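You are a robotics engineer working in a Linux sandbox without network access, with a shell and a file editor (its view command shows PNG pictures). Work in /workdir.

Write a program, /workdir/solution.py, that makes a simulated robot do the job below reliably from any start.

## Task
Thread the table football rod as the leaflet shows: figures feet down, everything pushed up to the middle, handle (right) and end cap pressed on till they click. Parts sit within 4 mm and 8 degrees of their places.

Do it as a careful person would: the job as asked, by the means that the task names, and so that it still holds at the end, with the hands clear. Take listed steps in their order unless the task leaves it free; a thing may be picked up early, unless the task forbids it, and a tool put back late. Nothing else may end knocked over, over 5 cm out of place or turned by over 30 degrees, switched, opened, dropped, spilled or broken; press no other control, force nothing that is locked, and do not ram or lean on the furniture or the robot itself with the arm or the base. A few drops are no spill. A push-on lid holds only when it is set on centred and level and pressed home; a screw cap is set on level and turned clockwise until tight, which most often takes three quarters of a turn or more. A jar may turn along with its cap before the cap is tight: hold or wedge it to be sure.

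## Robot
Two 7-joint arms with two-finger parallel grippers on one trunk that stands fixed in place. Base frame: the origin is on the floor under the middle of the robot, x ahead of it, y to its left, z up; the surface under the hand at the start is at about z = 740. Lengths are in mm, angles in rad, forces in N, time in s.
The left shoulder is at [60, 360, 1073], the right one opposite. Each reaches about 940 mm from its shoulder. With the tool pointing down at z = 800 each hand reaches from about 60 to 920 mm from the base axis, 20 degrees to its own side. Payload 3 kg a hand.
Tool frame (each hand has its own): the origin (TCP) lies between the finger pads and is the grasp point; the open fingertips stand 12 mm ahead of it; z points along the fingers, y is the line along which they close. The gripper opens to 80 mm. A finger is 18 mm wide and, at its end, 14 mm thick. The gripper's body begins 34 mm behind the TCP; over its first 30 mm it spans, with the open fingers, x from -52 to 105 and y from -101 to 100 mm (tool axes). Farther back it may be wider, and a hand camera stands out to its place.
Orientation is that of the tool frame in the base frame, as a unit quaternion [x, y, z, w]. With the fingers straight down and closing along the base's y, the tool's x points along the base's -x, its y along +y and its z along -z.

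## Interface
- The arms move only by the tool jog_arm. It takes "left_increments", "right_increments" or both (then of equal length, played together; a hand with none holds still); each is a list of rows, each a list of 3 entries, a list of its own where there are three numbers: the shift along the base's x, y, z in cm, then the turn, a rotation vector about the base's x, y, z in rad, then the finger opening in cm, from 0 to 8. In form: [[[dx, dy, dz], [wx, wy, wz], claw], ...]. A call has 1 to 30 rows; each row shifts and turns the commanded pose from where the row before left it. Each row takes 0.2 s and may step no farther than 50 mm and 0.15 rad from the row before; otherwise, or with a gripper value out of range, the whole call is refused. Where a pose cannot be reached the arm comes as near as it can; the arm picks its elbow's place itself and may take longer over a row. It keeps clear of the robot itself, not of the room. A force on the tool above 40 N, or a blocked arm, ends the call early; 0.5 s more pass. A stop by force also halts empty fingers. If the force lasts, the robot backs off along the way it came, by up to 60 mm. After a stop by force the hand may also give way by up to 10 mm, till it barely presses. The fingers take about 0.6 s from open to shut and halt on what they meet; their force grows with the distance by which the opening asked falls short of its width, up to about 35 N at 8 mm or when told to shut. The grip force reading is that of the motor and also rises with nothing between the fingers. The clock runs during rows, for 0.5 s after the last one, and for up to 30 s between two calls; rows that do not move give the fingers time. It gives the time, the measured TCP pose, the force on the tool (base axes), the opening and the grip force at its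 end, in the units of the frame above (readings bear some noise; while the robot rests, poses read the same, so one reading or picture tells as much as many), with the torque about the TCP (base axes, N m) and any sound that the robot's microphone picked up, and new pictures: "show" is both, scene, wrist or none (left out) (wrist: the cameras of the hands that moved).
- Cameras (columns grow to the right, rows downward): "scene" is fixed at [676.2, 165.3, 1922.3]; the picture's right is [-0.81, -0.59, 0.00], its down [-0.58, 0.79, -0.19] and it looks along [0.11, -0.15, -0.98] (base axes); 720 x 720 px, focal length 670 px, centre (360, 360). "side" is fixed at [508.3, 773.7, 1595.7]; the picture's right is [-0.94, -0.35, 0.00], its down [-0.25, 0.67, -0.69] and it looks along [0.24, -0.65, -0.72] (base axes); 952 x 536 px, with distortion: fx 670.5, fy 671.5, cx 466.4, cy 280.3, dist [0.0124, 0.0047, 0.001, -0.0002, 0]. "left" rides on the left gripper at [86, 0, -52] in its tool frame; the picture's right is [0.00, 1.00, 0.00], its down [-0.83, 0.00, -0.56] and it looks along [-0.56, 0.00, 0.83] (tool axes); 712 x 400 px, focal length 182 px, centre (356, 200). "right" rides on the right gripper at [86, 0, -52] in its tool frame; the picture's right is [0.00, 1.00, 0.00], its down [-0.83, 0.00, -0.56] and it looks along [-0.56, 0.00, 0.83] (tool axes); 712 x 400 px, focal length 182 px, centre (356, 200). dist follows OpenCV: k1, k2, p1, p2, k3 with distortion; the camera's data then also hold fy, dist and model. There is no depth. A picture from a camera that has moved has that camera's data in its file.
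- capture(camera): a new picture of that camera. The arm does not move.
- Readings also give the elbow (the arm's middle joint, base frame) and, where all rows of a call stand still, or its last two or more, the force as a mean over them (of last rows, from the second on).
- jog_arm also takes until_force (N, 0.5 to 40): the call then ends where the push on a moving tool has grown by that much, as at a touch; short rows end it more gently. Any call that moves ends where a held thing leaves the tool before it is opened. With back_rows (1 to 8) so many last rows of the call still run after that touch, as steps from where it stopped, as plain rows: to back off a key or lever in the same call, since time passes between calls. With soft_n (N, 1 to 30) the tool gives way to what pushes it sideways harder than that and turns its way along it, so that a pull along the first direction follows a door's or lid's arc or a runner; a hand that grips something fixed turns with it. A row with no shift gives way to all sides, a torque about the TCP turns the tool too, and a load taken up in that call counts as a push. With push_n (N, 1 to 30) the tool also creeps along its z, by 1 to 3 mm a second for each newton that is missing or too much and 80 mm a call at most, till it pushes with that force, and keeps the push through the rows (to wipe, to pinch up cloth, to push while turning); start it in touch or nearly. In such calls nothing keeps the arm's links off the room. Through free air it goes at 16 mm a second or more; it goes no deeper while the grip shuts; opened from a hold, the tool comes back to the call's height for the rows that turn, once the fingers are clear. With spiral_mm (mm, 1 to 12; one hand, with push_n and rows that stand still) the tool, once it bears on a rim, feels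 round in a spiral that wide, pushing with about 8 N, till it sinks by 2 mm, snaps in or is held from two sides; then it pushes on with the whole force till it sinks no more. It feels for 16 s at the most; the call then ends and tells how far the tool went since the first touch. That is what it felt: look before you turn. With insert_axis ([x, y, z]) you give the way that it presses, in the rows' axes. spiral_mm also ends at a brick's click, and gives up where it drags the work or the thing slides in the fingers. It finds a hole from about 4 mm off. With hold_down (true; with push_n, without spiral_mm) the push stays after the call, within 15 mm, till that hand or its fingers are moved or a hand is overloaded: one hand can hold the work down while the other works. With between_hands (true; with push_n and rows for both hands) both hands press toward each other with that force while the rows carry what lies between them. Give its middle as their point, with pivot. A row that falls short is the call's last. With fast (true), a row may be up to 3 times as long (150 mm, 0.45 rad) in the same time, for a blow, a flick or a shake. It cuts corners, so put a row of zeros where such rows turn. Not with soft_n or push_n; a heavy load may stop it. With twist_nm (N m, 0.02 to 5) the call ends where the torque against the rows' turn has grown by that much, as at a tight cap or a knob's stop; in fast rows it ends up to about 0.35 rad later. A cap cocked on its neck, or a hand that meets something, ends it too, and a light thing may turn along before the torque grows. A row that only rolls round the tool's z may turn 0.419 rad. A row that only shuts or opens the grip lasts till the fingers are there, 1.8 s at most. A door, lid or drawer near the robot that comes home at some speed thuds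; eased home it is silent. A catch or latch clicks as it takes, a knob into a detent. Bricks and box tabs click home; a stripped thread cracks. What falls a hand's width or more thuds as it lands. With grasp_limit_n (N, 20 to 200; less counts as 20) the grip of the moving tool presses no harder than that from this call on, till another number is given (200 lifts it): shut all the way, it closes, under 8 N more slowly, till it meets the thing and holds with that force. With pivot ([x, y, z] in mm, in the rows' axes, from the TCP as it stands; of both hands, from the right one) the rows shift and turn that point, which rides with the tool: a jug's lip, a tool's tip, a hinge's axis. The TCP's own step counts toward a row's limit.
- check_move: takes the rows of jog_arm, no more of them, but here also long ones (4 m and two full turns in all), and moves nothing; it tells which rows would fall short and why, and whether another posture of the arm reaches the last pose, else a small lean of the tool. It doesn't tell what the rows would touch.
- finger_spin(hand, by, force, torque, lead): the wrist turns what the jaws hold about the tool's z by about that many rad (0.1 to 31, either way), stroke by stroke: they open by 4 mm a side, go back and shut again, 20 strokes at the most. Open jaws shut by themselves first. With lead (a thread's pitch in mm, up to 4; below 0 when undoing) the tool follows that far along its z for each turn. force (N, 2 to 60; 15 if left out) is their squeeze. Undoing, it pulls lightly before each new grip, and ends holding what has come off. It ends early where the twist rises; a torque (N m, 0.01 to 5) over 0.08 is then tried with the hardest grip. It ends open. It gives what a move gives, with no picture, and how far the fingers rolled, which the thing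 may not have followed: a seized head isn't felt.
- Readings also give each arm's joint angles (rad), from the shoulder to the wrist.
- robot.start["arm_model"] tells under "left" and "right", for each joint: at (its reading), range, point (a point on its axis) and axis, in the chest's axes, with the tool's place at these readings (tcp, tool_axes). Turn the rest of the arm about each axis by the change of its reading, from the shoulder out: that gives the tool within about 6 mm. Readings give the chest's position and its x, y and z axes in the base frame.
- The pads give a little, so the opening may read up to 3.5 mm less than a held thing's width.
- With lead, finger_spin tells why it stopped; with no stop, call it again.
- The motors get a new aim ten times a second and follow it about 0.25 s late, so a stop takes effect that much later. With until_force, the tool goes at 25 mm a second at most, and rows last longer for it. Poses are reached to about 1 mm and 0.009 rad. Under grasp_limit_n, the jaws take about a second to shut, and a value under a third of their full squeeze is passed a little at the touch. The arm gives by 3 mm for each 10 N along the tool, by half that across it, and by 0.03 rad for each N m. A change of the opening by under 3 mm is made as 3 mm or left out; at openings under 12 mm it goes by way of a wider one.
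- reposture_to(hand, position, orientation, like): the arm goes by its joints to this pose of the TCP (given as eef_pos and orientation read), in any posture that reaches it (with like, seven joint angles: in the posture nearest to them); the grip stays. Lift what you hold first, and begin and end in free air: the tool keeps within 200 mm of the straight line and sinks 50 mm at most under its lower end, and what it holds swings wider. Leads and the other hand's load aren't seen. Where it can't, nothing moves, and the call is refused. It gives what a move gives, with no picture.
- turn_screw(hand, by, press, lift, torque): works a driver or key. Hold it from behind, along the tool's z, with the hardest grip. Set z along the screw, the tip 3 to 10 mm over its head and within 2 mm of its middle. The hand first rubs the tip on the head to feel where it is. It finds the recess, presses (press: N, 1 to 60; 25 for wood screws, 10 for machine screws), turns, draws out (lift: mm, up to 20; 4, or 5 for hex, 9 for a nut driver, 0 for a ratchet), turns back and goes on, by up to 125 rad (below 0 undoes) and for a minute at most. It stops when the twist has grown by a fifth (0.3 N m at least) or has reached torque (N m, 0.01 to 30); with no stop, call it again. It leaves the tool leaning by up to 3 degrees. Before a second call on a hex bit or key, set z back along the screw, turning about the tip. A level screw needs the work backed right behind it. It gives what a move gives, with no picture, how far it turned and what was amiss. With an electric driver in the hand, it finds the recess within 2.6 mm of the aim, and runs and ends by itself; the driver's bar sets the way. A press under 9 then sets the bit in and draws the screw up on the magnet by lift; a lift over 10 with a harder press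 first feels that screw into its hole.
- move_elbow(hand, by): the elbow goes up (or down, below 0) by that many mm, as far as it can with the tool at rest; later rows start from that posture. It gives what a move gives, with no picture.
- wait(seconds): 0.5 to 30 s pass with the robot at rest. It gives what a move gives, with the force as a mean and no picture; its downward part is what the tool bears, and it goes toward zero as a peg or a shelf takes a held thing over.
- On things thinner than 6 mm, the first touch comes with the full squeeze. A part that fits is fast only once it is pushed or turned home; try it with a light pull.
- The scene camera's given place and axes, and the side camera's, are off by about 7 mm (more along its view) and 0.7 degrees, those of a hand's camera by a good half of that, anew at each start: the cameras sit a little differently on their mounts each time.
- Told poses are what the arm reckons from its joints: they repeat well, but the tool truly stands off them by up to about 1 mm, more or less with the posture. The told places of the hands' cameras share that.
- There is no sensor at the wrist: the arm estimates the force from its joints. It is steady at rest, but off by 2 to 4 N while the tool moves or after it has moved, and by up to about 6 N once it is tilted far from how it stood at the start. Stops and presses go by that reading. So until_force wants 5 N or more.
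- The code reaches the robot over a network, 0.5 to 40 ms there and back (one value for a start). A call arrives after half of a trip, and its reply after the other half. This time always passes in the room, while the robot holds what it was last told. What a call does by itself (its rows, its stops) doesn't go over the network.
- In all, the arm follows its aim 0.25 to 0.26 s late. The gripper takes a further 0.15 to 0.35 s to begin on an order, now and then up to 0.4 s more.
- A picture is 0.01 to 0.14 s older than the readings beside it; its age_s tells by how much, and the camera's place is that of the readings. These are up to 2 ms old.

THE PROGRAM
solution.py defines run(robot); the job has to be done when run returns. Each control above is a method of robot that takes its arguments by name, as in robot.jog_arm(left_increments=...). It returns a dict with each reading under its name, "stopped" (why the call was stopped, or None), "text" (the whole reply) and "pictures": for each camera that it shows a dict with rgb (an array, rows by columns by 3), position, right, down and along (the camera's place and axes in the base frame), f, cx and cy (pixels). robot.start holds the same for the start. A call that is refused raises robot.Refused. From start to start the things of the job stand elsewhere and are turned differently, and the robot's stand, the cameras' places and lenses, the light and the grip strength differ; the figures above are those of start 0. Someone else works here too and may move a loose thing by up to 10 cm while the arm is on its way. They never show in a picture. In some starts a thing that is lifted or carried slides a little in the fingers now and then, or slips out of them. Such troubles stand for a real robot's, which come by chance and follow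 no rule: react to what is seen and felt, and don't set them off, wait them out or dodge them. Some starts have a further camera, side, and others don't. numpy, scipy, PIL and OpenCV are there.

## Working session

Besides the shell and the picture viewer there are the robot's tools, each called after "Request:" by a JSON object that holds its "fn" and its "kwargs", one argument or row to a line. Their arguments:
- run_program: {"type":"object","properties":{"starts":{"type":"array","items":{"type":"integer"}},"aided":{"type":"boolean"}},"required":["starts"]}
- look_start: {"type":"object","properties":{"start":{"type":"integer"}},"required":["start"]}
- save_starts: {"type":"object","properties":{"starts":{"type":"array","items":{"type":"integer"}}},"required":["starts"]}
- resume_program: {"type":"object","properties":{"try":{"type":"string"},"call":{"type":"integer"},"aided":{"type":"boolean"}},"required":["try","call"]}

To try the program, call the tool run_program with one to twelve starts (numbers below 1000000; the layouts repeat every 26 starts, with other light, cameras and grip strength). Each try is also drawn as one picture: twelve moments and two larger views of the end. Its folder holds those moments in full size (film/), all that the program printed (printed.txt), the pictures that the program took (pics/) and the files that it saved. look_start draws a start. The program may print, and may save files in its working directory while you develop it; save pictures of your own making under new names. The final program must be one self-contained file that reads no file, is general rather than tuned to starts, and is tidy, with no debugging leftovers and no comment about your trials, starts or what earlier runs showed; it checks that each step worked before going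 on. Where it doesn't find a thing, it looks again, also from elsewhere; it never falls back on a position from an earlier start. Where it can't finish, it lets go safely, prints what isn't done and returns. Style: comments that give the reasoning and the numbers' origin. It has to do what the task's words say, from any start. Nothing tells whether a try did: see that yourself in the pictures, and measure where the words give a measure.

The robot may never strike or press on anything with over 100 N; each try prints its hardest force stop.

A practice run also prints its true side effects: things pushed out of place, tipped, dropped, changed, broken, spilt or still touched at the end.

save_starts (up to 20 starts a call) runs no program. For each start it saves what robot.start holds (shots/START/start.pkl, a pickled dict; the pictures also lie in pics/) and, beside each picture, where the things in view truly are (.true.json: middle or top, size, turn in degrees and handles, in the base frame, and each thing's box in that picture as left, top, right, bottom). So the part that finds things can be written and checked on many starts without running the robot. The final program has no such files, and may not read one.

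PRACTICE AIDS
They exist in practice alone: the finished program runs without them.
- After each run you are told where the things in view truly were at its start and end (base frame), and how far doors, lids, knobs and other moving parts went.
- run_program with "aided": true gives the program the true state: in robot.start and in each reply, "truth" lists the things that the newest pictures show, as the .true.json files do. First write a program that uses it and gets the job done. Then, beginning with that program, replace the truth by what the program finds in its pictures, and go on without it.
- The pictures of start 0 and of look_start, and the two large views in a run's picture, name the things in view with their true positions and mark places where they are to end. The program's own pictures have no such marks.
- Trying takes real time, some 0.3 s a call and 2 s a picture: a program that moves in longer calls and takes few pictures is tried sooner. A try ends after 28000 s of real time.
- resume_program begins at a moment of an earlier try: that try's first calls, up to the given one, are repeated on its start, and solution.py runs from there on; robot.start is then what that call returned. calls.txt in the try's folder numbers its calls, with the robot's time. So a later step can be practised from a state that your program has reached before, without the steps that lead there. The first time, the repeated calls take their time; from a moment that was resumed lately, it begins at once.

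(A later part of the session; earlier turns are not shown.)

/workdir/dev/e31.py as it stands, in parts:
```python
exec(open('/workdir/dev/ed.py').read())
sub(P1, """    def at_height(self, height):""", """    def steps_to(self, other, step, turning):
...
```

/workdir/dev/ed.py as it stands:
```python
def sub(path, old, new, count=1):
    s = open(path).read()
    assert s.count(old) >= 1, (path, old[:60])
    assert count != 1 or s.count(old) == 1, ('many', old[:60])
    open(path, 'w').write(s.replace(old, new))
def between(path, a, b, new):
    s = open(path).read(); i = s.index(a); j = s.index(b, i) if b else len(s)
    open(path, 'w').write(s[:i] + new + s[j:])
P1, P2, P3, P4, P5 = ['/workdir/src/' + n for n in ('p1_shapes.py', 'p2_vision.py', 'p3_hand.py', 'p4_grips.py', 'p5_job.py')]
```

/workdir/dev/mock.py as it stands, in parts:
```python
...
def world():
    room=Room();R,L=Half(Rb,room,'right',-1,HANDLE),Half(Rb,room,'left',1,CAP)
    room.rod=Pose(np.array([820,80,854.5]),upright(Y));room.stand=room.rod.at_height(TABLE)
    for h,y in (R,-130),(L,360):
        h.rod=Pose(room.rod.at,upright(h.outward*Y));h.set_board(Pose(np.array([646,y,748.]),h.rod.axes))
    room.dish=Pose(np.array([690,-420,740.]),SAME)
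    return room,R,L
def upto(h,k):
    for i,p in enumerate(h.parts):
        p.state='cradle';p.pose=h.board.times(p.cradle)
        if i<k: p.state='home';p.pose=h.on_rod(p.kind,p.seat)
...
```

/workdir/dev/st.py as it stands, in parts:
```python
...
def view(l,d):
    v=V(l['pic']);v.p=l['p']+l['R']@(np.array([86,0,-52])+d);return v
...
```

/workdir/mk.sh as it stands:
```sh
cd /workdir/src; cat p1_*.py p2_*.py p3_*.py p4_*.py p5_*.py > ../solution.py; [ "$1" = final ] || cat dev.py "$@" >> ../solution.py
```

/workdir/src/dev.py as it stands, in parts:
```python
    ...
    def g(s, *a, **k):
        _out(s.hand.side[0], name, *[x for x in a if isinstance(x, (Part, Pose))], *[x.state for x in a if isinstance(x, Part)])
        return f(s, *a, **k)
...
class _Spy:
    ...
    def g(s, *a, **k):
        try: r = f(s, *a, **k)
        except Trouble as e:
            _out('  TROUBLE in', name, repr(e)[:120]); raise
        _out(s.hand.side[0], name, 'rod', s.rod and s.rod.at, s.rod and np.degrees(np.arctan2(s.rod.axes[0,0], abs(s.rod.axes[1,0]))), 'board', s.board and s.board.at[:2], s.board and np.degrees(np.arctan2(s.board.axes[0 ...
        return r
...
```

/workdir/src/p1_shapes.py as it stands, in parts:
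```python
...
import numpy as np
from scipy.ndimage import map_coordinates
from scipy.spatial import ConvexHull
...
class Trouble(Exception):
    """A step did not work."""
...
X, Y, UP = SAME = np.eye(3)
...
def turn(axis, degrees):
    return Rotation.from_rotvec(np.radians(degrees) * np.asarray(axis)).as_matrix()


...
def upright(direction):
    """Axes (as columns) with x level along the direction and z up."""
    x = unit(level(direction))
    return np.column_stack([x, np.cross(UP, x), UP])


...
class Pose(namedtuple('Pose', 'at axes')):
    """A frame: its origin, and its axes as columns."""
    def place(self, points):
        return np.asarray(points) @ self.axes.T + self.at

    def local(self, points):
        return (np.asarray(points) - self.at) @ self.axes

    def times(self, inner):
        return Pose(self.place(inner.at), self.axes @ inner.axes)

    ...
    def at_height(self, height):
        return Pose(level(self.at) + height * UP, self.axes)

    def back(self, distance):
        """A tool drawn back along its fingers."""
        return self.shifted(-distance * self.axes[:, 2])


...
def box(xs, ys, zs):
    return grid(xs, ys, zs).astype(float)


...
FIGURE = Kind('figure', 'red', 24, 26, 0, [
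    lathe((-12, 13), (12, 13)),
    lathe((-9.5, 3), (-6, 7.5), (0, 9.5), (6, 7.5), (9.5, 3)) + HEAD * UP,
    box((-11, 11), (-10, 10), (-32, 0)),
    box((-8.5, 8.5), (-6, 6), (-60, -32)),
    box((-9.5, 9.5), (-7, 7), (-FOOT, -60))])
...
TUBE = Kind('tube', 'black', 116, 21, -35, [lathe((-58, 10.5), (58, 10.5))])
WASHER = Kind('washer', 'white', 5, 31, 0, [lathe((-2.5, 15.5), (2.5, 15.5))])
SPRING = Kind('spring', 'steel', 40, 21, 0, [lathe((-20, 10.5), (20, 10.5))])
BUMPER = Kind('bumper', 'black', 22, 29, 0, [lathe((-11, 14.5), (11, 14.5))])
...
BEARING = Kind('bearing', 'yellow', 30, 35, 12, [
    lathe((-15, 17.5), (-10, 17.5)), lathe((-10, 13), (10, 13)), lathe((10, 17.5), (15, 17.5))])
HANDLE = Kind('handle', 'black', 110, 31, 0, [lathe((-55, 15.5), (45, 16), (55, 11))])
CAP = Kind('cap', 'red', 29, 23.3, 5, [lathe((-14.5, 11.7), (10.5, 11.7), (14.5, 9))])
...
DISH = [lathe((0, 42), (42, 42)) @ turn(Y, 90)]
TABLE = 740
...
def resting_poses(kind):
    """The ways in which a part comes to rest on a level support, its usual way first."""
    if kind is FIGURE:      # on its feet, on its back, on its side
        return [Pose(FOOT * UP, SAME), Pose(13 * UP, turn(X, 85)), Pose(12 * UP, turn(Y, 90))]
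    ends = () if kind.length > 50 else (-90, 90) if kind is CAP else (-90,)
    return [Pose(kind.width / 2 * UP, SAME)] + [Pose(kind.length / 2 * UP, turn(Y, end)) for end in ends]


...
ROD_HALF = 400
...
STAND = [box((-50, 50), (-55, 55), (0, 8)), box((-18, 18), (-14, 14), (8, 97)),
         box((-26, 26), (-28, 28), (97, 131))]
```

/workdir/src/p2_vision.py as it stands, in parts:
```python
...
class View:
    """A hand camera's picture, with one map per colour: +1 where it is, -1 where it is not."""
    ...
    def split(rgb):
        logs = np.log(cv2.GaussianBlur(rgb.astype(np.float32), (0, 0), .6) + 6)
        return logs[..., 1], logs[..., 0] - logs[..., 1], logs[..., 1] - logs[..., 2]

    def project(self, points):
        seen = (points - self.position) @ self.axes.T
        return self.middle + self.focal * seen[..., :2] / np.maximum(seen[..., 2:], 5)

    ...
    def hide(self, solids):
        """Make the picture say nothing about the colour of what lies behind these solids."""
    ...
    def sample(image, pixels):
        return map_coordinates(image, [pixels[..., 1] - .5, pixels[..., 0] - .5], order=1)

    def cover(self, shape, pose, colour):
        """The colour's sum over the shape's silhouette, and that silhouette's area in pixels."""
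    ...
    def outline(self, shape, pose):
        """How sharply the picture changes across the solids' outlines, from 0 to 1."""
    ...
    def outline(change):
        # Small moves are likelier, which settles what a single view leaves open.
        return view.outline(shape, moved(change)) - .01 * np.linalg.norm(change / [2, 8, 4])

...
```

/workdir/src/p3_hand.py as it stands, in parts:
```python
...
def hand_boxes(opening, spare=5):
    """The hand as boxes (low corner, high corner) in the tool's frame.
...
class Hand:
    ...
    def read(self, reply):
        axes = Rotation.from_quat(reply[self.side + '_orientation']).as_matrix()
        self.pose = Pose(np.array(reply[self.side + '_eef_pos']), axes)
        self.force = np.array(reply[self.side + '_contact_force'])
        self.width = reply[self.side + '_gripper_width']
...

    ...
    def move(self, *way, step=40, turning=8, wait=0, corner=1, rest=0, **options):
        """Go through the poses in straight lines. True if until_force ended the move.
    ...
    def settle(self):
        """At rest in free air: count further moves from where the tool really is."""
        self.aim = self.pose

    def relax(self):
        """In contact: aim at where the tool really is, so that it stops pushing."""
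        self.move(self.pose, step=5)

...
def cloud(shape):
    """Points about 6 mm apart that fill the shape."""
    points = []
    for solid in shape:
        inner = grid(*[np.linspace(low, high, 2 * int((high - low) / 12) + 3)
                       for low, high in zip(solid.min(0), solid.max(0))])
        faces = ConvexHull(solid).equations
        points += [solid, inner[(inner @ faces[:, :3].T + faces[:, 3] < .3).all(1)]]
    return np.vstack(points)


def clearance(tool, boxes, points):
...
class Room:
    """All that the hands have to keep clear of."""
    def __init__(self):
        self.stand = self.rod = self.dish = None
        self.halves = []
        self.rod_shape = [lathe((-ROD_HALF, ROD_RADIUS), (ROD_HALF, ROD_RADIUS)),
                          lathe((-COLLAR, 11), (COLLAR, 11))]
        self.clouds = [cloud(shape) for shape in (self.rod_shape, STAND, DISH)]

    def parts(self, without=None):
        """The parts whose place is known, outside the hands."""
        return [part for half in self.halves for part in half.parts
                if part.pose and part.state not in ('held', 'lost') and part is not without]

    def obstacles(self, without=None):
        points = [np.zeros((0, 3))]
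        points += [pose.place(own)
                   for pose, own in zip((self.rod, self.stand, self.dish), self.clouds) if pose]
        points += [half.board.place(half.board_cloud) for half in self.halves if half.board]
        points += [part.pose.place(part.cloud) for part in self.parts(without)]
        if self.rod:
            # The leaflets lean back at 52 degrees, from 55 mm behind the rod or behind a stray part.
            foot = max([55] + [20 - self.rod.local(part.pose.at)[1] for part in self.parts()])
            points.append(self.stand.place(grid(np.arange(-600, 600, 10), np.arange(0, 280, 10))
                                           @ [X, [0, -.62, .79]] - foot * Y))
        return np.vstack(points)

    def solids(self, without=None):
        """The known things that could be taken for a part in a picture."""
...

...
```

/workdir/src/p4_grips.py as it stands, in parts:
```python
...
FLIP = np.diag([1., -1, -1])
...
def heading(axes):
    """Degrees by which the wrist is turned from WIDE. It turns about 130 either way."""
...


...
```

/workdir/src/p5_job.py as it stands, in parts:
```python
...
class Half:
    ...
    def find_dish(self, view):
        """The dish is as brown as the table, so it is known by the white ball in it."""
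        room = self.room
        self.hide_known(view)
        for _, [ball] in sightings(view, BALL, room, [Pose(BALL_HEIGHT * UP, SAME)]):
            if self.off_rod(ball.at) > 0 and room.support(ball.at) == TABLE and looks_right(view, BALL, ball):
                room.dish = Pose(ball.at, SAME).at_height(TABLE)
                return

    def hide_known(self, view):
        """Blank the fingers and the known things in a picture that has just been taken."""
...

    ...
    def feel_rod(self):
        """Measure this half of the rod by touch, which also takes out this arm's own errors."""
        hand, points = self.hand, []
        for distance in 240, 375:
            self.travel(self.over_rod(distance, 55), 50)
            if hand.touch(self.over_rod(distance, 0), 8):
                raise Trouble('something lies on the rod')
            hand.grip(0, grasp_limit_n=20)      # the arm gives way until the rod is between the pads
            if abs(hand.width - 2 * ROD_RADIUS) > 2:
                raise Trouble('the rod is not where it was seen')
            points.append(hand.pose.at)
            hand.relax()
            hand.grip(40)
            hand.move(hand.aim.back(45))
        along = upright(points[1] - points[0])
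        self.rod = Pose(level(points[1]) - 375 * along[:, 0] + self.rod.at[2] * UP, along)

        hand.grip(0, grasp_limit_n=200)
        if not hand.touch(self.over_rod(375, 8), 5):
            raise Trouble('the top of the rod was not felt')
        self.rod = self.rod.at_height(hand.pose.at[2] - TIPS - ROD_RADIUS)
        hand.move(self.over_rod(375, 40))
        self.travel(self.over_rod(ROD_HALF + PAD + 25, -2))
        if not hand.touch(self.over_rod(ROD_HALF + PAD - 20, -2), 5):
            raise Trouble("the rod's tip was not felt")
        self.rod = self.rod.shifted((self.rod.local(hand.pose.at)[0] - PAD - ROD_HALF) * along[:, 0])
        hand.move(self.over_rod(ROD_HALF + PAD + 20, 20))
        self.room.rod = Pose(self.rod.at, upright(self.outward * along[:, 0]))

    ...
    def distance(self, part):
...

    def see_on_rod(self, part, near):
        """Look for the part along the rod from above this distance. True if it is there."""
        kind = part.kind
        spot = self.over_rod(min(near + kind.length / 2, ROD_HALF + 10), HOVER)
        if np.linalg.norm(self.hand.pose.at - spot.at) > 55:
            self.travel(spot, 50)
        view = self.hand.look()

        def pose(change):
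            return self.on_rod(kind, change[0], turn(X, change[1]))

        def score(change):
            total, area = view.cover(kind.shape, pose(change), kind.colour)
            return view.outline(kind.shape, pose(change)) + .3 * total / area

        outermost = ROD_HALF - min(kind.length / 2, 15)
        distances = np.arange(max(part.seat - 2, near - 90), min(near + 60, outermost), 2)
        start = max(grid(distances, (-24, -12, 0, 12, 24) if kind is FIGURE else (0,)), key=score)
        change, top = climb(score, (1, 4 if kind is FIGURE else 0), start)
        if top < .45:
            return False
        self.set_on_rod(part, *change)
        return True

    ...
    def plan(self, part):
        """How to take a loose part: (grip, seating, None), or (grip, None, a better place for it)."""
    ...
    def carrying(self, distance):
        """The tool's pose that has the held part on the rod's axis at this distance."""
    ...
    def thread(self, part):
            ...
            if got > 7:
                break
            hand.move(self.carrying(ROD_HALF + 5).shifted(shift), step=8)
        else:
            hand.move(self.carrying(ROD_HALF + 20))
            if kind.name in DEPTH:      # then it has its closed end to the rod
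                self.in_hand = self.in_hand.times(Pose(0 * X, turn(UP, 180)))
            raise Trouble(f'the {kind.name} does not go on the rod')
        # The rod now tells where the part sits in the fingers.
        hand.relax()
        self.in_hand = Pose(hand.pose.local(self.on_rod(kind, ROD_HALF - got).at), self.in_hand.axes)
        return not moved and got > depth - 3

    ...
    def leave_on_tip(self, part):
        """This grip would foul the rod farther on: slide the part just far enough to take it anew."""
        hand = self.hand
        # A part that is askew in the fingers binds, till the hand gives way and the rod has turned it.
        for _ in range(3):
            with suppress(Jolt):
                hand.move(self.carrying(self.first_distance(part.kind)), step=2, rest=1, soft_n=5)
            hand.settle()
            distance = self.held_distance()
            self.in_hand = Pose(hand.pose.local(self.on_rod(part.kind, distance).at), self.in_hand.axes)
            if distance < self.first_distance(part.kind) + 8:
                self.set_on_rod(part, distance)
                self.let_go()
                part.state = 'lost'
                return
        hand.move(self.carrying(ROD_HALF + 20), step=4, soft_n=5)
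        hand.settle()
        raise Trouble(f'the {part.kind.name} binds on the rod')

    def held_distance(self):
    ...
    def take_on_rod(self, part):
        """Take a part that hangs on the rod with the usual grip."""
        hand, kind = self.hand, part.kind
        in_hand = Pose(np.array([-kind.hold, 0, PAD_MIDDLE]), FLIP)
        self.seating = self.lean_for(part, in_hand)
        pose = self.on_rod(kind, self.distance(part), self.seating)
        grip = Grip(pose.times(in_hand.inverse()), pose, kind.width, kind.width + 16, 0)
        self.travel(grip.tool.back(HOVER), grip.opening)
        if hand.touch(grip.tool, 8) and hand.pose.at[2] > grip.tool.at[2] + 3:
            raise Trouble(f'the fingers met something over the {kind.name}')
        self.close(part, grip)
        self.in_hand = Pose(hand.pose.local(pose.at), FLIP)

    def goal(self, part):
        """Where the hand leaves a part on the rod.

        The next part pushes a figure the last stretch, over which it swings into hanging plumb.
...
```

Request:
{"fn": "run_program", "kwargs": {
  "starts": [411,412],
  "aided": true
}}

```text
start 411: the program ran to its end; ended at 717 s after 543 calls; force stops 0; side effects: none; picture: runs/047_start411/film.png
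truly, at the start (base frame, mm): football figure middle [687.0, 44.0, 800.0], turned -86.0 degrees; spacer tube middle [614.0, -5.0, 759.0], turned -86.0 degrees; football figure middle [691.0, -15.0, 800.0], turned -86.0 degrees; nylon washer middle [694.0, -70.0, 763.0], turned -86.0 degrees; buffer spring middle [621.0, -120.0, 758.0], turned -86.0 degrees; nylon washer middle [697.0, -117.0, 763.0], turned -86.0 degrees; rubber bumper middle [626.0, -188.0, 762.0], turned -86.0 degrees; rod bearing middle [629.0, -250.0, 765.0], turned -86.0 degrees; football figure middle [708.0, 201.0, 800.0], turned -108.0 degrees; spacer tube middle [650.0, 267.0, 759.0], turned -108.0 degrees; football figure middle [727.0, 258.0, 800.0], turned -108.0 degrees; nylon washer middle [744.0, 310.0, 763.0], turned -108.0 degrees; buffer spring middle [686.0, 377.0, 758.0], turned -108.0 degrees; nylon washer middle [759.0, 355.0, 763.0], turned -108.0 degrees; rubber bumper middle [707.0, 441.0, 762.0], turned -108.0 degrees; rod bearing middle [726.0, 500.0, 765.0], turned -108.0 degrees
truly, at the end (base frame, mm): football figure middle [819.0, 10.0, 834.0], turned -90.0 degrees; spacer tube middle [820.0, -60.0, 854.0], turned -90.0 degrees; football figure middle [821.0, -129.0, 834.0], turned -90.0 degrees; nylon washer middle [820.0, -144.0, 854.0], turned -90.0 degrees; buffer spring middle [820.0, -166.0, 854.0], turned -90.0 degrees; nylon washer middle [820.0, -189.0, 854.0], turned -90.0 degrees; rubber bumper middle [820.0, -202.0, 854.0], turned -90.0 degrees; rod bearing middle [820.0, -228.0, 854.0], turned -90.0 degrees; football figure middle [820.0, 150.0, 834.0], turned -90.0 degrees; spacer tube middle [820.0, 220.0, 854.0], turned -90.0 degrees; football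 figure middle [820.0, 290.0, 834.0], turned -90.0 degrees; nylon washer middle [820.0, 304.0, 854.0], turned -90.0 degrees; buffer spring middle [820.0, 327.0, 854.0], turned -90.0 degrees; nylon washer middle [820.0, 349.0, 854.0], turned -90.0 degrees; rubber bumper middle [820.0, 363.0, 854.0], turned -90.0 degrees; rod bearing middle [820.0, 389.0, 854.0], turned -90.0 degrees
The rod is threaded.

start 412: the program ran to its end; ended at 657 s after 475 calls; force stops 0; side effects: none; picture: runs/047_start412/film.png
truly, at the start (base frame, mm): football figure middle [684.0, 4.0, 800.0], turned -87.0 degrees; spacer tube middle [611.0, -45.0, 759.0], turned -87.0 degrees; football figure middle [688.0, -56.0, 800.0], turned -87.0 degrees; nylon washer middle [691.0, -110.0, 763.0], turned -87.0 degrees; buffer spring middle [618.0, -160.0, 758.0], turned -87.0 degrees; nylon washer middle [694.0, -157.0, 763.0], turned -87.0 degrees; rubber bumper middle [622.0, -228.0, 762.0], turned -87.0 degrees; rod bearing middle [625.0, -290.0, 765.0], turned -87.0 degrees; football figure middle [789.0, 215.0, 800.0], turned -76.0 degrees; spacer tube middle [705.0, 240.0, 759.0], turned -76.0 degrees; football figure middle [775.0, 273.0, 800.0], turned -76.0 degrees; nylon washer middle [761.0, 326.0, 763.0], turned -76.0 degrees; buffer spring middle [676.0, 351.0, 758.0], turned -76.0 degrees; nylon washer middle [749.0, 372.0, 763.0], turned -76.0 degrees; rubber bumper middle [660.0, 417.0, 762.0], turned -76.0 degrees; rod bearing middle [644.0, 477.0, 765.0], turned -76.0 degrees
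truly, at the end (base frame, mm): football figure middle [820.0, 10.0, 834.0], turned -90.0 degrees; spacer tube middle [820.0, -60.0, 854.0], turned -90.0 degrees; football figure middle [820.0, -130.0, 834.0], turned -90.0 degrees; nylon washer middle [820.0, -144.0, 854.0], turned -90.0 degrees; buffer spring middle [820.0, -167.0, 854.0], turned -90.0 degrees; nylon washer middle [820.0, -189.0, 854.0], turned -90.0 degrees; rubber bumper middle [820.0, -203.0, 854.0], turned -90.0 degrees; rod bearing middle [820.0, -229.0, 854.0], turned -90.0 degrees; football figure middle [819.0, 150.0, 834.0], turned -90.0 degrees; spacer tube middle [820.0, 220.0, 854.0], turned -90.0 degrees; football figure middle [820.0, 290.0, 834.0], turned -90.0 degrees; nylon washer middle [820.0, 304.0, 854.0], turned -90.0 degrees; buffer spring middle [820.0, 327.0, 854.0], turned -90.0 degrees; nylon washer middle [820.0, 349.0, 854.0], turned -90.0 degrees; rubber bumper middle [820.0, 363.0, 854.0], turned -90.0 degrees; rod bearing middle [820.0, 389.0, 854.0], turned -90.0 degrees
The rod is threaded.
```

```bash
cd /workdir; cat > solution.py <<'EOF'
def run(robot):
    s = robot.start
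    t = s['text']
    print(s['stopped'], s.get('heard'), [s[k] for k in ('time', 'right_eef_pos', 'right_contact_force', 'right_gripper_width', 'right_grip_force')])
    r = robot.capture(camera='right')
    print([(x['centre'], x['tilt']) for x in r.get('truth', []) if 'bumper' in x['name']])
EOF
```

```text
(no output)
```

Request:
{"fn": "resume_program", "kwargs": {
  "try": "046_start412",
  "call": 273,
  "aided": true
}}

```text
start 412: the program ran to its end; ended at 350 s after 1 calls; force stops 0; side effects: rod right bumper is still touched; picture: runs/048_start412/film.png
truly, at the start (base frame, mm): football figure middle [684.0, 4.0, 800.0], turned -87.0 degrees; spacer tube middle [611.0, -45.0, 759.0], turned -87.0 degrees; football figure middle [688.0, -56.0, 800.0], turned -87.0 degrees; nylon washer middle [691.0, -110.0, 763.0], turned -87.0 degrees; buffer spring middle [618.0, -160.0, 758.0], turned -87.0 degrees; nylon washer middle [694.0, -157.0, 763.0], turned -87.0 degrees; rubber bumper middle [622.0, -228.0, 762.0], turned -87.0 degrees; rod bearing middle [625.0, -290.0, 765.0], turned -87.0 degrees; football figure middle [789.0, 215.0, 800.0], turned -76.0 degrees; spacer tube middle [705.0, 240.0, 759.0], turned -76.0 degrees; football figure middle [775.0, 273.0, 800.0], turned -76.0 degrees; nylon washer middle [761.0, 326.0, 763.0], turned -76.0 degrees; buffer spring middle [676.0, 351.0, 758.0], turned -76.0 degrees; nylon washer middle [749.0, 372.0, 763.0], turned -76.0 degrees; rubber bumper middle [660.0, 417.0, 762.0], turned -76.0 degrees; rod bearing middle [644.0, 477.0, 765.0], turned -76.0 degrees
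truly, at the end (base frame, mm): football figure middle [820.0, 10.0, 834.0], turned -90.0 degrees; spacer tube middle [820.0, -60.0, 854.0], turned -90.0 degrees; football figure middle [820.0, -130.0, 834.0], turned -90.0 degrees; nylon washer middle [820.0, -144.0, 854.0], turned -90.0 degrees; buffer spring middle [820.0, -167.0, 854.0], turned -90.0 degrees; nylon washer middle [820.0, -189.0, 854.0], turned -90.0 degrees; rubber bumper middle [820.0, -324.0, 850.0], turned -91.0 degrees; rod bearing middle [609.0, -289.0, 766.0], turned -89.0 degrees; football figure middle [789.0, 215.0, 800.0], turned -76.0 degrees; spacer tube middle [705.0, 240.0, 759.0], turned -76.0 degrees; football figure middle [775.0, 273.0, 800.0], turned -76.0 degrees; nylon washer middle [761.0, 326.0, 763.0], turned -76.0 degrees; buffer spring middle [676.0, 351.0, 758.0], turned -76.0 degrees; nylon washer middle [749.0, 372.0, 763.0], turned -76.0 degrees; rubber bumper middle [660.0, 417.0, 762.0], turned -76.0 degrees; rod bearing middle [644.0, 477.0, 765.0], turned -76.0 degrees
None None [350.2, [819.7, -319.7, 857.8], [-1.7, -14.4, 0.6], 27.6, 20.9]
[([820.0, -324.0, 850.0], 27), ([660.0, 417.0, 762.0], 0)]
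```

Request:
{"fn": "resume_program", "kwargs": {
  "try": "046_start412",
  "call": 276,
  "aided": true
}}

```text
start 412: the program ran to its end; ended at 356 s after 1 calls; force stops 0; side effects: none; picture: runs/049_start412/film.png
truly, at the start (base frame, mm): football figure middle [684.0, 4.0, 800.0], turned -87.0 degrees; spacer tube middle [611.0, -45.0, 759.0], turned -87.0 degrees; football figure middle [688.0, -56.0, 800.0], turned -87.0 degrees; nylon washer middle [691.0, -110.0, 763.0], turned -87.0 degrees; buffer spring middle [618.0, -160.0, 758.0], turned -87.0 degrees; nylon washer middle [694.0, -157.0, 763.0], turned -87.0 degrees; rubber bumper middle [622.0, -228.0, 762.0], turned -87.0 degrees; rod bearing middle [625.0, -290.0, 765.0], turned -87.0 degrees; football figure middle [789.0, 215.0, 800.0], turned -76.0 degrees; spacer tube middle [705.0, 240.0, 759.0], turned -76.0 degrees; football figure middle [775.0, 273.0, 800.0], turned -76.0 degrees; nylon washer middle [761.0, 326.0, 763.0], turned -76.0 degrees; buffer spring middle [676.0, 351.0, 758.0], turned -76.0 degrees; nylon washer middle [749.0, 372.0, 763.0], turned -76.0 degrees; rubber bumper middle [660.0, 417.0, 762.0], turned -76.0 degrees; rod bearing middle [644.0, 477.0, 765.0], turned -76.0 degrees
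truly, at the end (base frame, mm): football figure middle [820.0, 10.0, 834.0], turned -90.0 degrees; spacer tube middle [820.0, -60.0, 854.0], turned -90.0 degrees; football figure middle [820.0, -130.0, 834.0], turned -90.0 degrees; nylon washer middle [820.0, -144.0, 854.0], turned -90.0 degrees; buffer spring middle [820.0, -167.0, 854.0], turned -90.0 degrees; nylon washer middle [820.0, -189.0, 854.0], turned -90.0 degrees; rubber bumper middle [820.0, -323.0, 850.0], turned -90.0 degrees; rod bearing middle [609.0, -289.0, 766.0], turned -89.0 degrees; football figure middle [789.0, 215.0, 800.0], turned -76.0 degrees; spacer tube middle [705.0, 240.0, 759.0], turned -76.0 degrees; football figure middle [775.0, 273.0, 800.0], turned -76.0 degrees; nylon washer middle [761.0, 326.0, 763.0], turned -76.0 degrees; buffer spring middle [676.0, 351.0, 758.0], turned -76.0 degrees; nylon washer middle [749.0, 372.0, 763.0], turned -76.0 degrees; rubber bumper middle [660.0, 417.0, 762.0], turned -76.0 degrees; rod bearing middle [644.0, 477.0, 765.0], turned -76.0 degrees
stopped in row 11 (right hand): the held thing left the tool; the commanded pose is now the measured one None [356.5, [818.7, -293.0, 857.3], [0.0, -0.3, -1.0], 16.0, 0.7]
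[([820.0, -323.0, 850.0], 27), ([660.0, 417.0, 762.0], 0)]
```

Request:
{"fn": "resume_program", "kwargs": {
  "try": "046_start412",
  "call": 292,
  "aided": true
}}

```text
start 412: the program ran to its end; ended at 370 s after 1 calls; force stops 1, the hardest at 47 N; side effects: none; picture: runs/050_start412/film.png
truly, at the start (base frame, mm): football figure middle [684.0, 4.0, 800.0], turned -87.0 degrees; spacer tube middle [611.0, -45.0, 759.0], turned -87.0 degrees; football figure middle [688.0, -56.0, 800.0], turned -87.0 degrees; nylon washer middle [691.0, -110.0, 763.0], turned -87.0 degrees; buffer spring middle [618.0, -160.0, 758.0], turned -87.0 degrees; nylon washer middle [694.0, -157.0, 763.0], turned -87.0 degrees; rubber bumper middle [622.0, -228.0, 762.0], turned -87.0 degrees; rod bearing middle [625.0, -290.0, 765.0], turned -87.0 degrees; football figure middle [789.0, 215.0, 800.0], turned -76.0 degrees; spacer tube middle [705.0, 240.0, 759.0], turned -76.0 degrees; football figure middle [775.0, 273.0, 800.0], turned -76.0 degrees; nylon washer middle [761.0, 326.0, 763.0], turned -76.0 degrees; buffer spring middle [676.0, 351.0, 758.0], turned -76.0 degrees; nylon washer middle [749.0, 372.0, 763.0], turned -76.0 degrees; rubber bumper middle [660.0, 417.0, 762.0], turned -76.0 degrees; rod bearing middle [644.0, 477.0, 765.0], turned -76.0 degrees
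truly, at the end (base frame, mm): football figure middle [820.0, 10.0, 834.0], turned -90.0 degrees; spacer tube middle [820.0, -60.0, 854.0], turned -90.0 degrees; football figure middle [820.0, -130.0, 834.0], turned -90.0 degrees; nylon washer middle [820.0, -144.0, 854.0], turned -90.0 degrees; buffer spring middle [820.0, -167.0, 854.0], turned -90.0 degrees; nylon washer middle [820.0, -189.0, 854.0], turned -90.0 degrees; rubber bumper middle [820.0, -323.0, 850.0], turned -90.0 degrees; rod bearing middle [609.0, -289.0, 766.0], turned -89.0 degrees; football figure middle [789.0, 215.0, 800.0], turned -76.0 degrees; spacer tube middle [705.0, 240.0, 759.0], turned -76.0 degrees; football figure middle [775.0, 273.0, 800.0], turned -76.0 degrees; nylon washer middle [761.0, 326.0, 763.0], turned -76.0 degrees; buffer spring middle [676.0, 351.0, 758.0], turned -76.0 degrees; nylon washer middle [749.0, 372.0, 763.0], turned -76.0 degrees; rubber bumper middle [660.0, 417.0, 762.0], turned -76.0 degrees; rod bearing middle [644.0, 477.0, 765.0], turned -76.0 degrees
None None [369.6, [819.8, -204.5, 858.8], [-0.5, 0.4, 1.6], 13.8, 17.5]
[([820.0, -323.0, 850.0], 27), ([660.0, 417.0, 762.0], 0)]
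```

```bash
cd /workdir; for s in 411 412; do grep -E "mv touch thread|mv .* (close|relax)|bring bumper|bring bearing|TROUBLE|set_found" runs/047_start$s/notes.txt | grep -v "mv relax" | sed 's/ \+/ /g' | cut -c1-130; echo; done; tail -32 runs/046_start411/calls.txt | head -0; sed -n '395,430p' runs/046_start411/calls.txt | awk '{printf "%s %s %s; ", $1,$2,substr($4,1,3)}'
```

```text
[157 220] r bring bumper cradle
[164 227] mv grip close [ 613.8 -189.1 766.5] F [ 0.5 -0.1 -0.1] w 26.40
[168 236] mv touch thread [ 820.6 -310.6 858.9] F [-0.4 -0.6 -0.3] w 28.10
[176 246] r bring bearing cradle
[183 254] mv grip close [ 614.9 -262.6 766.4] F [-0.5 0. 0. ] w 34.30
[187 261] mv touch thread [ 820.4 -326.6 855.8] F [-0.1 -1.1 -1.4] w 34.30
[304 418] TROUBLE Trouble move stopped in row 6 (left hand): the held thing left the tool; the commanded pose is now the 
[322 432] l set_found tube [604.1 241.7 758.5] x[ 2 100 0] z[ 0 0 100] lost
[332 441] TROUBLE Trouble close the fingers missed the tube
[348 456] l set_found tube [603.1 241.9 758.5] x[ 3 100 0] z[ 0 0 100] lost
[456 606] l bring bumper cradle
[463 614] mv grip close [609.5 436.8 766.4] F [-0.8 -0.4 2.1] w 26.40
[467 622] mv touch thread [819.9 471.1 858.8] F [-2.1 -1.1 1.2] w 28.70
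[474 630] l bring bearing cradle
[481 638] mv grip close [611. 511.3 766.8] F [-0.6 -0.5 2.4] w 34.30
[485 644] mv touch thread [820.3 487.8 856.2] F [-4. 0.8 0.6] w 34.30

[158 222] r bring bumper cradle
[165 229] mv grip close [ 607.7 -229.5 767. ] F [-1.6 -0.1 0.8] w 25.80
[169 238] mv touch thread [ 819.7 -310.8 859.3] F [-1.1 -0.5 -0.6] w 28.40
[177 247] r bring bearing cradle
[184 254] mv grip close [ 610.6 -302.5 767.2] F [ 0.6 0.8 -0.1] w 34.20
[188 262] mv touch thread [ 819.4 -326.9 856.2] F [ 0.7 -1.4 -0.5] w 34.20
[387 543] l bring bumper cradle
[394 550] mv grip close [609.1 426.1 766.7] F [-1.2 -0.1 1.5] w 26.00
[398 558] mv touch thread [820.4 470.9 859.3] F [-1.5 -1.9 -0.9] w 28.40
[406 569] l bring bearing cradle
[413 577] mv grip close [609.9 499.4 767.2] F [-1.8 -2. -0.1] w 34.20
[417 584] mv touch thread [819.7 486.7 856.5] F [-1.9 -2.3 1.1] w 34.20

395 552.5 jog; 396 553.2 jog; 397 553.4 che; 398 558.1 jog; 399 560.3 jog; 400 561.0 jog; 401 563.5 jog; 402 564.8 jog; 403 566.1 jog; 404 567.2 jog; 405 567.9 jog; 406 569.9 jog; 407 571.2 jog; 408 571.2 cap; 409 571.2 che; 410 571.3 che; 411 574.2 jog; 412 574.2 cap; 413 575.1 jog; 414 577.2 jog; 415 578.8 jog; 416 579.5 jog; 417 579.7 che; 418 583.9 jog; 419 584.6 jog; 420 586.3 jog; 421 587.6 jog; 422 587.6 che; 423 591.1 jog; 424 591.1 cap; 425 591.4 che; 426 591.4 che; 427 593.9 jog; 428 593.9 cap; 429 594.0 che; 430 594.0 che; 
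```

```bash
cd /workdir; sh mk.sh final; cat > dev/t11.py <<'EOF'
import sys;sys.path.insert(0,'/workdir')
import json,cv2,numpy as np,pickle,glob
np.set_printoptions(precision=2,suppress=True,linewidth=200)
for f in('p1_shapes','p2_vision','p3_hand','p4_grips','p5_job'): exec(open(f'/workdir/src/{f}.py').read())
def load(run,n,side):
    j=json.load(open(f'/workdir/runs/{run}/pics/{n:03d}_{side}.json')); j['rgb']=cv2.imread(f'/workdir/runs/{run}/pics/{n:03d}_{side}.png')[:,:,::-1].copy()
    return j
def log(run):
    L=[]
    with open(f'/workdir/runs/{run}/log.pkl','rb') as f:
        while True:
            try: L.append(pickle.load(f))
            except EOFError: return L
if __name__=='__main__':
    L=log('047_start412'); d=[d for d in L if d['tag']=='see_on_rod' and d['hand']=='right'][-2]
    off=d['pos']-np.array(d['pic']['position']); print(off)
    p=load('046_start412',324,'right'); v=View(p,np.array(p['position'])+off,d['cast'])
    rod=Pose(np.array([820,80,854.5]),upright(-Y))
    for dist in list(range(270,290,2))+list(range(380,398,2)):
        pose=rod.times(Pose((dist+11)*X,SAME)); t,a=v.cover(BUMPER.shape,pose,'black'); print(dist,round(v.outline(BUMPER.shape,pose),2),round(float(t/a),2),end=' | ')
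    print()
    # scores of true sightings on the rod over all logged runs
    import collections; S=collections.defaultdict(list)
    K={k.name:k for k in (FIGURE,TUBE,WASHER,SPRING,BUMPER,BEARING,HANDLE,CAP)}
    for run in sorted(glob.glob('/workdir/runs/036_*')+glob.glob('/workdir/runs/031_*')+glob.glob('/workdir/runs/047_*')):
        for d in log(run.split('/')[-1]):
            if d['tag']!='see_on_rod' or d['part'] in ('figure',None): continue
            kind=K[d['part']]; o=1 if d['hand']=='left' else -1
            rod=Pose(np.array([820,80,854.5]),upright(o*Y)); v=View(d['pic'],d['pos'],d['cast'])
            c=rod.local(d['p'])[0]-kind.hold
            def sc(x):
                pose=rod.times(Pose(x*X,SAME)); t,a=v.cover(kind.shape,pose,kind.colour); return v.outline(kind.shape,pose),float(t/a)
            S[kind.name].append(max((sc(c+e) for e in range(-4,5)),key=lambda s:s[0]+.3*s[1]))
    for k,s in S.items():
        s=np.array(s); print(k,len(s),'outline',np.percentile(s[:,0],[0,5,50]),'colour',np.percentile(s[:,1],[0,5,50]),'score',np.percentile(s[:,0]+.3*s[:,1],[0,5,50]))
EOF
python3 dev/t11.py
```

```text
[-0.46 -4.95  7.55]
270 0.35 0.48 | 272 0.39 0.47 | 274 0.4 0.45 | 276 0.39 0.42 | 278 0.33 0.38 | 280 0.28 0.34 | 282 0.29 0.31 | 284 0.32 0.27 | 286 0.33 0.23 | 288 0.31 0.19 | 380 0.26 0.37 | 382 0.27 0.43 | 384 0.28 0.49 | 386 0.28 0.55 | 388 0.3 0.61 | 390 0.34 0.67 | 392 0.43 0.73 | 394 0.42 0.75 | 396 0.35 0.72 | 
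tube 52 outline [0.47 0.55 0.6 ] colour [0.64 0.91 0.97] score [0.66 0.83 0.9 ]
washer 101 outline [0.45 0.48 0.56] colour [0.6  0.64 0.85] score [0.67 0.72 0.81]
spring 59 outline [0.23 0.25 0.5 ] colour [0.53 0.55 0.89] score [0.4  0.42 0.77]
bumper 52 outline [0.42 0.61 0.65] colour [0.66 0.81 0.86] score [0.62 0.87 0.91]
bearing 52 outline [0.45 0.52 0.58] colour [0.19 0.29 0.61] score [0.53 0.65 0.74]
handle 28 outline [0.56 0.58 0.63] colour [0.89 0.9  0.92] score [0.84 0.85 0.91]
cap 24 outline [0.6  0.62 0.65] colour [0.84 0.86 0.92] score [0.86 0.88 0.93]
```

```bash
cd /workdir; cat > dev/t12.py <<'EOF'
import sys;sys.argv=['x'];__name__='m'
src=open('/workdir/dev/mock.py').read().replace("exec(open(f'/workdir/src/{f}.py').read())","exec(open(f'/workdir/src/{f}.py').read().replace('max([55]','max([FOOTD]'))")
exec(src)
room,R,L=world()
cases=[(L,7,(832,470),-163,0),(R,6,(821,-337),-90,0),(L,7,(819,489),-90,0),(R,7,(851,-342),-91,0),(L,6,(820,455),-90,0),(L,3,(825,470),0,1),(R,4,(870,-370),-60,0),(R,4,(900,-380),-90,0)]
for h,k,xy,yaw,m in cases:
    out=[]
    for FOOTD in (55,80,110,150,400):
        upto(R,9);upto(L,0);upto(h,k);part=h.parts[k];w=resting_poses(part.kind)[m]
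        part.state='loose';part.pose=Pose(np.array([*xy,TABLE+w.at[2]]),turn(UP,yaw)@w.axes)
        try: g,s,pl=h.plan(part);out.append(f'{FOOTD}: h{heading(g.tool.axes):.0f} p{np.degrees(np.arcsin(-g.tool.axes[2,0])):.0f}')
        except Stuck: out.append(f'{FOOTD}: -')
    print(h.hand.side,part.kind.name,xy,yaw,out,flush=True)
EOF
timeout 560 python3 dev/t12.py
```

```text
left bearing (832, 470) -163 ['55: -', '80: -', '110: -', '150: -', '400: -']
right bumper (821, -337) -90 ['55: -', '80: -', '110: -', '150: -', '400: -']
left bearing (819, 489) -90 ['55: -', '80: h90 p24', '110: h90 p24', '150: h90 p24', '400: h90 p24']
right bearing (851, -342) -91 ['55: -', '80: h-67 p24', '110: h-89 p18', '150: h-89 p18', '400: h-89 p18']
left bumper (820, 455) -90 ['55: -', '80: -', '110: -', '150: -', '400: -']
left washer (825, 470) 0 ['55: -', '80: -', '110: -', '150: -', '400: -']
right spring (870, -370) -60 ['55: -', '80: h128 p-32', '110: h-75 p12', '150: h-75 p12', '400: h-75 p12']
right spring (900, -380) -90 ['55: h-0 p18', '80: h-0 p18', '110: h130 p-32', '150: h130 p-32', '400: h130 p-32']
```

```bash
cd /workdir; grep -h "bumper" runs/03[16]_*/notes.txt | grep -i "thread\|leave\|got" | sed 's/^\[[0-9 ]*\] *//' | cut -c1-80 | awk '{print $2,$3,$4,$5,$6,$7,$8}' | sort | uniq -c | sort -k4 | head -8; ls shots | wc -l; cat > dev/t13.py <<'EOF'
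import glob,json,cv2,numpy as np
out=[];seen=set()
for run in sorted(glob.glob('/workdir/runs/0[34]*_start*')):
    s=int(run.split('start')[-1])%26
    try: j=json.load(open(run+'/pics/000_scene.json'))
    except Exception: continue
    if s in seen or 'log.pkl' not in ' '.join(glob.glob(run+'/*')) and '046' not in run: continue
    im=cv2.imread(run+'/pics/000_scene.png'); 
    if im is None: continue
    seen.add(s)
    xs=np.arange(1060,760,-3.);ys=np.arange(720,-560,-3.)
    P=np.stack([*np.meshgrid(xs,ys,indexing='ij'),np.full((len(xs),len(ys)),740.)],-1)-j['position']
    c=P@np.array([j['right'],j['down'],j['along']]).T
    uv=(c[...,:2]/c[...,2:]*j['f']+[j['cx'],j['cy']]).astype(np.float32)
    t=cv2.remap(im,uv[...,0],uv[...,1],cv2.INTER_LINEAR)
    for x,col in (875,(0,0,255)),(900,(0,255,0)): cv2.line(t,(0,int((1060-x)/3)),(500,int((1060-x)/3)),col,1)
    for y in 480,-320: cv2.line(t,(int((720-y)/3),0),(int((720-y)/3),100),(255,0,0),1)
    out.append(t)
while len(out)%3: out.append(out[0]*0)
cv2.imwrite('/workdir/v/leaf.png',np.vstack([np.hstack(out[i:i+3]) for i in range(0,len(out),3)]));print(len(seen))
EOF
python3 dev/t13.py
```

```text
      1 thread bumper 0 0 18.59 [ 1.7
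      1 thread bumper 0 0 19.08 [ 0.1
      1 thread bumper 0 0 19.13 [ 0.6
      1 thread bumper 0 0 19.34 [1. 1.3
      1 thread bumper 0 0 19.44 [ 1.2
      1 thread bumper 0 0 19.55 [ 0.9
      1 thread bumper 0 0 19.55 [-1. -0.4
      1 thread bumper 0 0 19.59 [ 0.1
40
26
```

View /workdir/v/leaf.png

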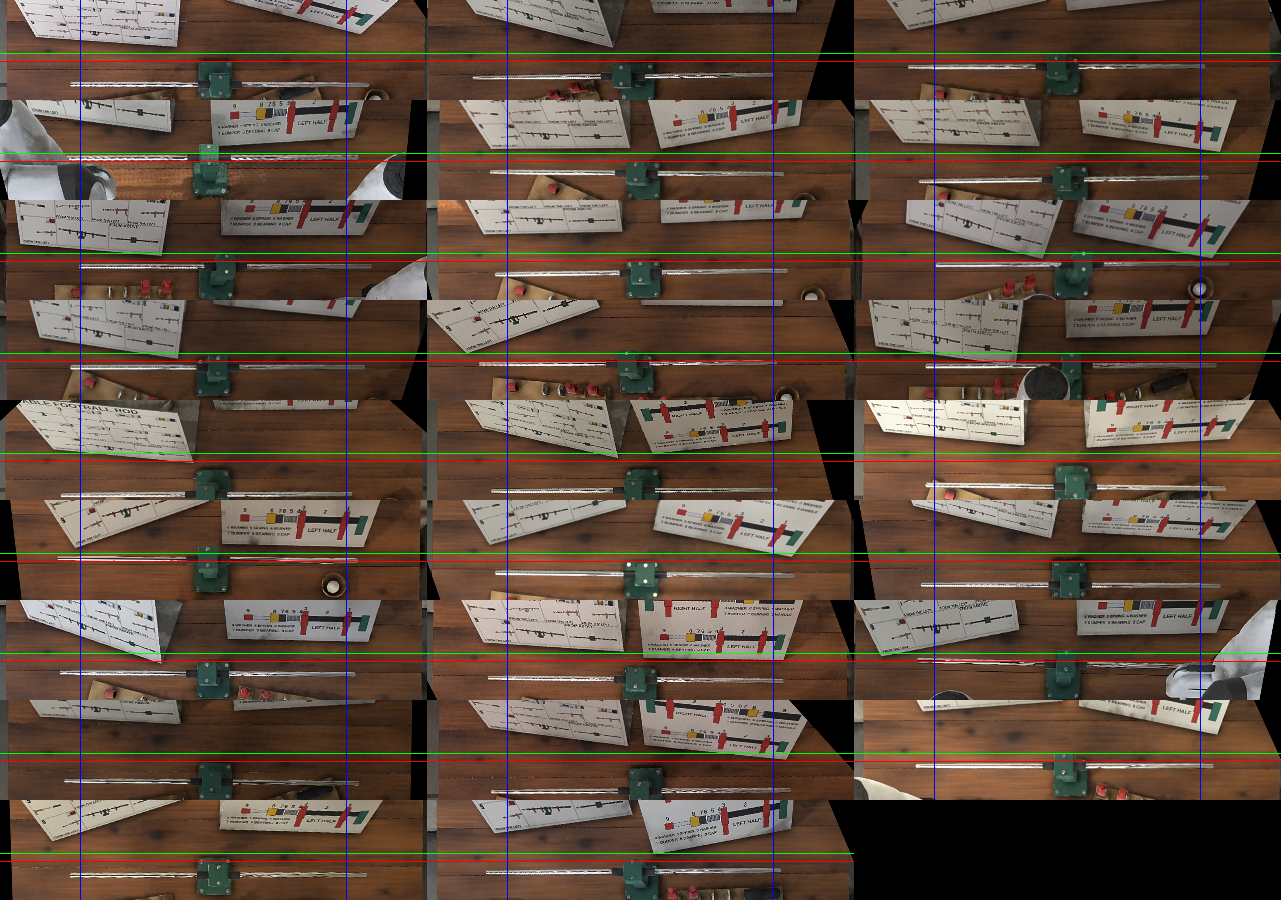

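```bash
cd /workdir; cp -r src old/src_046; python3 - <<'EOF'
exec(open('dev/ed.py').read())
sub(P1,"from scipy.ndimage import map_coordinates","from scipy.ndimage import map_coordinates, minimum_filter1d")
sub(P3,"""        self.clouds = [cloud(shape) for shape in (self.rod_shape, STAND, DISH)]
""","""        self.clouds = [cloud(shape) for shape in (self.rod_shape, STAND, DISH)]
        # For places along the rod, how far behind it the table is bare: the stand's foot at least.
        self.along = np.arange(-600, 600, 10)
        self.bare = np.full(len(self.along), 55)

    def see_leaflets(self, view):
        \"\"\"Where a picture shows the table behind the rod, the leaflets stand farther back.\"\"\"
        behind = np.arange(55, 160, 5)[:, None]
        spots = self.stand.place(self.along[:, None] * X - behind[..., None] * Y)
        table = view.sample(view.maps['board'], view.project(spots)) < -.9
        self.bare = np.maximum(self.bare, (table * behind).max(0))
""")
between(P3,"            # The leaflets lean back at 52","        return np.vstack(points)\n\n    def solids","""            # The leaflets lean back at 52 degrees. One that stands askew overhangs its foot sideways.
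            foot = self.along[:, None] * X - minimum_filter1d(self.bare, 11)[:, None] * Y
            points += [self.stand.place(foot + [0, -.62 * up, .79 * up]) for up in range(0, 280, 10)]
""")
sub(P5,"""                self.hide_known(view)
                return view
""","""                self.hide_known(view)
                self.room.see_leaflets(view)
                return view
""")
sub(P5,"""        self.hide_known(view)
        for score, (seen, *_)""","""        self.hide_known(view)
        room.see_leaflets(view)
        for score, (seen, *_)""")
sub(P5,"""        outermost = ROD_HALF - min(kind.length / 2, 15)
        distances = np.arange(max(part.seat - 2, near - 90), min(near + 60, outermost), 2)
""","""        distances = np.arange(max(part.seat - 2, near - 90), min(near + 60, ROD_HALF - 3), 2)
""")
sub(P5,"""        # The rod now tells where the part sits in the fingers.
        hand.relax()
""","""        hand.relax()
        if kind is BUMPER and got < depth - 3:      # in its light grip it has tipped and wedged
            self.draw_off(part)
        # The rod now tells where the part sits in the fingers.
""")
sub(P5,"""        hand.move(self.carrying(ROD_HALF + 20), step=4, soft_n=5)
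        hand.settle()
        raise Trouble(f'the {part.kind.name} binds on the rod')
""","""        self.draw_off(part)

    def draw_off(self, part):
        \"\"\"Take a part that binds off the rod and fail the step, so that it is put down and taken anew.\"\"\"
        self.hand.move(self.carrying(ROD_HALF + 20), step=4, soft_n=5)
        self.hand.settle()
        part.state = 'held'
        raise Trouble(f'the {part.kind.name} binds on the rod')
""")
sub(P5,"""        self.in_hand = Pose(hand.pose.local(pose.at), FLIP)
""","""        self.in_hand = Pose(hand.pose.local(pose.at), FLIP)
        # What hangs so far out on the tip would have fallen, were it not wedged.
        if self.distance(part) > ROD_HALF - min(kind.length / 2, 12):
            self.draw_off(part)
""")
EOF
cat > dev/t14.py <<'EOF'
import sys;sys.argv=['x'];__name__='m'
exec(open('/workdir/dev/t11.py').read())
import os
out=[];seen=set()
for run in sorted(glob.glob('/workdir/runs/0[34]*_start*'))[::-1]:
    s=int(run.split('start')[-1])%26
    if s in seen or not os.path.exists(run+'/log.pkl') or not os.path.exists(run+'/pics/000_scene.json'): continue
    L=[d for d in log(run.split('/')[-1]) if d['tag'] in('survey_board','survey_room','search','look_down_on')]
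    if len(L)<4: continue
    seen.add(s)
    room=Room();room.rod=Pose(np.array([820,80,854.5]),upright(Y));room.stand=room.rod.at_height(TABLE)
    for d in L:
        v=View(d['pic'],d['pos'],d['cast']);T=Pose(d['p'],d['R'])
        v.hide([T.place(box(*zip(a,b))) for a,b in hand_boxes(d['w'])[3:]]+(d['solids'] or room.solids()))
        room.see_leaflets(v)
    j=json.load(open(run+'/pics/000_scene.json'));im=cv2.imread(run+'/pics/000_scene.png')
    xs=np.arange(1060,820,-3.);ys=np.arange(720,-560,-3.)
    P=np.stack([*np.meshgrid(xs,ys,indexing='ij'),np.full((len(xs),len(ys)),740.)],-1)-j['position']
    c=P@np.array([j['right'],j['down'],j['along']]).T
    uv=(c[...,:2]/c[...,2:]*j['f']+[j['cx'],j['cy']]).astype(np.float32)
    t=cv2.remap(im,uv[...,0],uv[...,1],cv2.INTER_LINEAR)
    f=minimum_filter1d(room.bare,11)
    cv2.polylines(t,[np.int32(np.c_[(720-80-room.along)/3,(1060-820-f)/3])],False,(0,255,0),1)
    out.append(t)
while len(out)%3: out.append(out[0]*0)
cv2.imwrite('/workdir/v/leaf2.png',np.vstack([np.hstack(out[i:i+3]) for i in range(0,len(out),3)]));print(len(seen))
EOF
python3 dev/t14.py
```

```text
26
```

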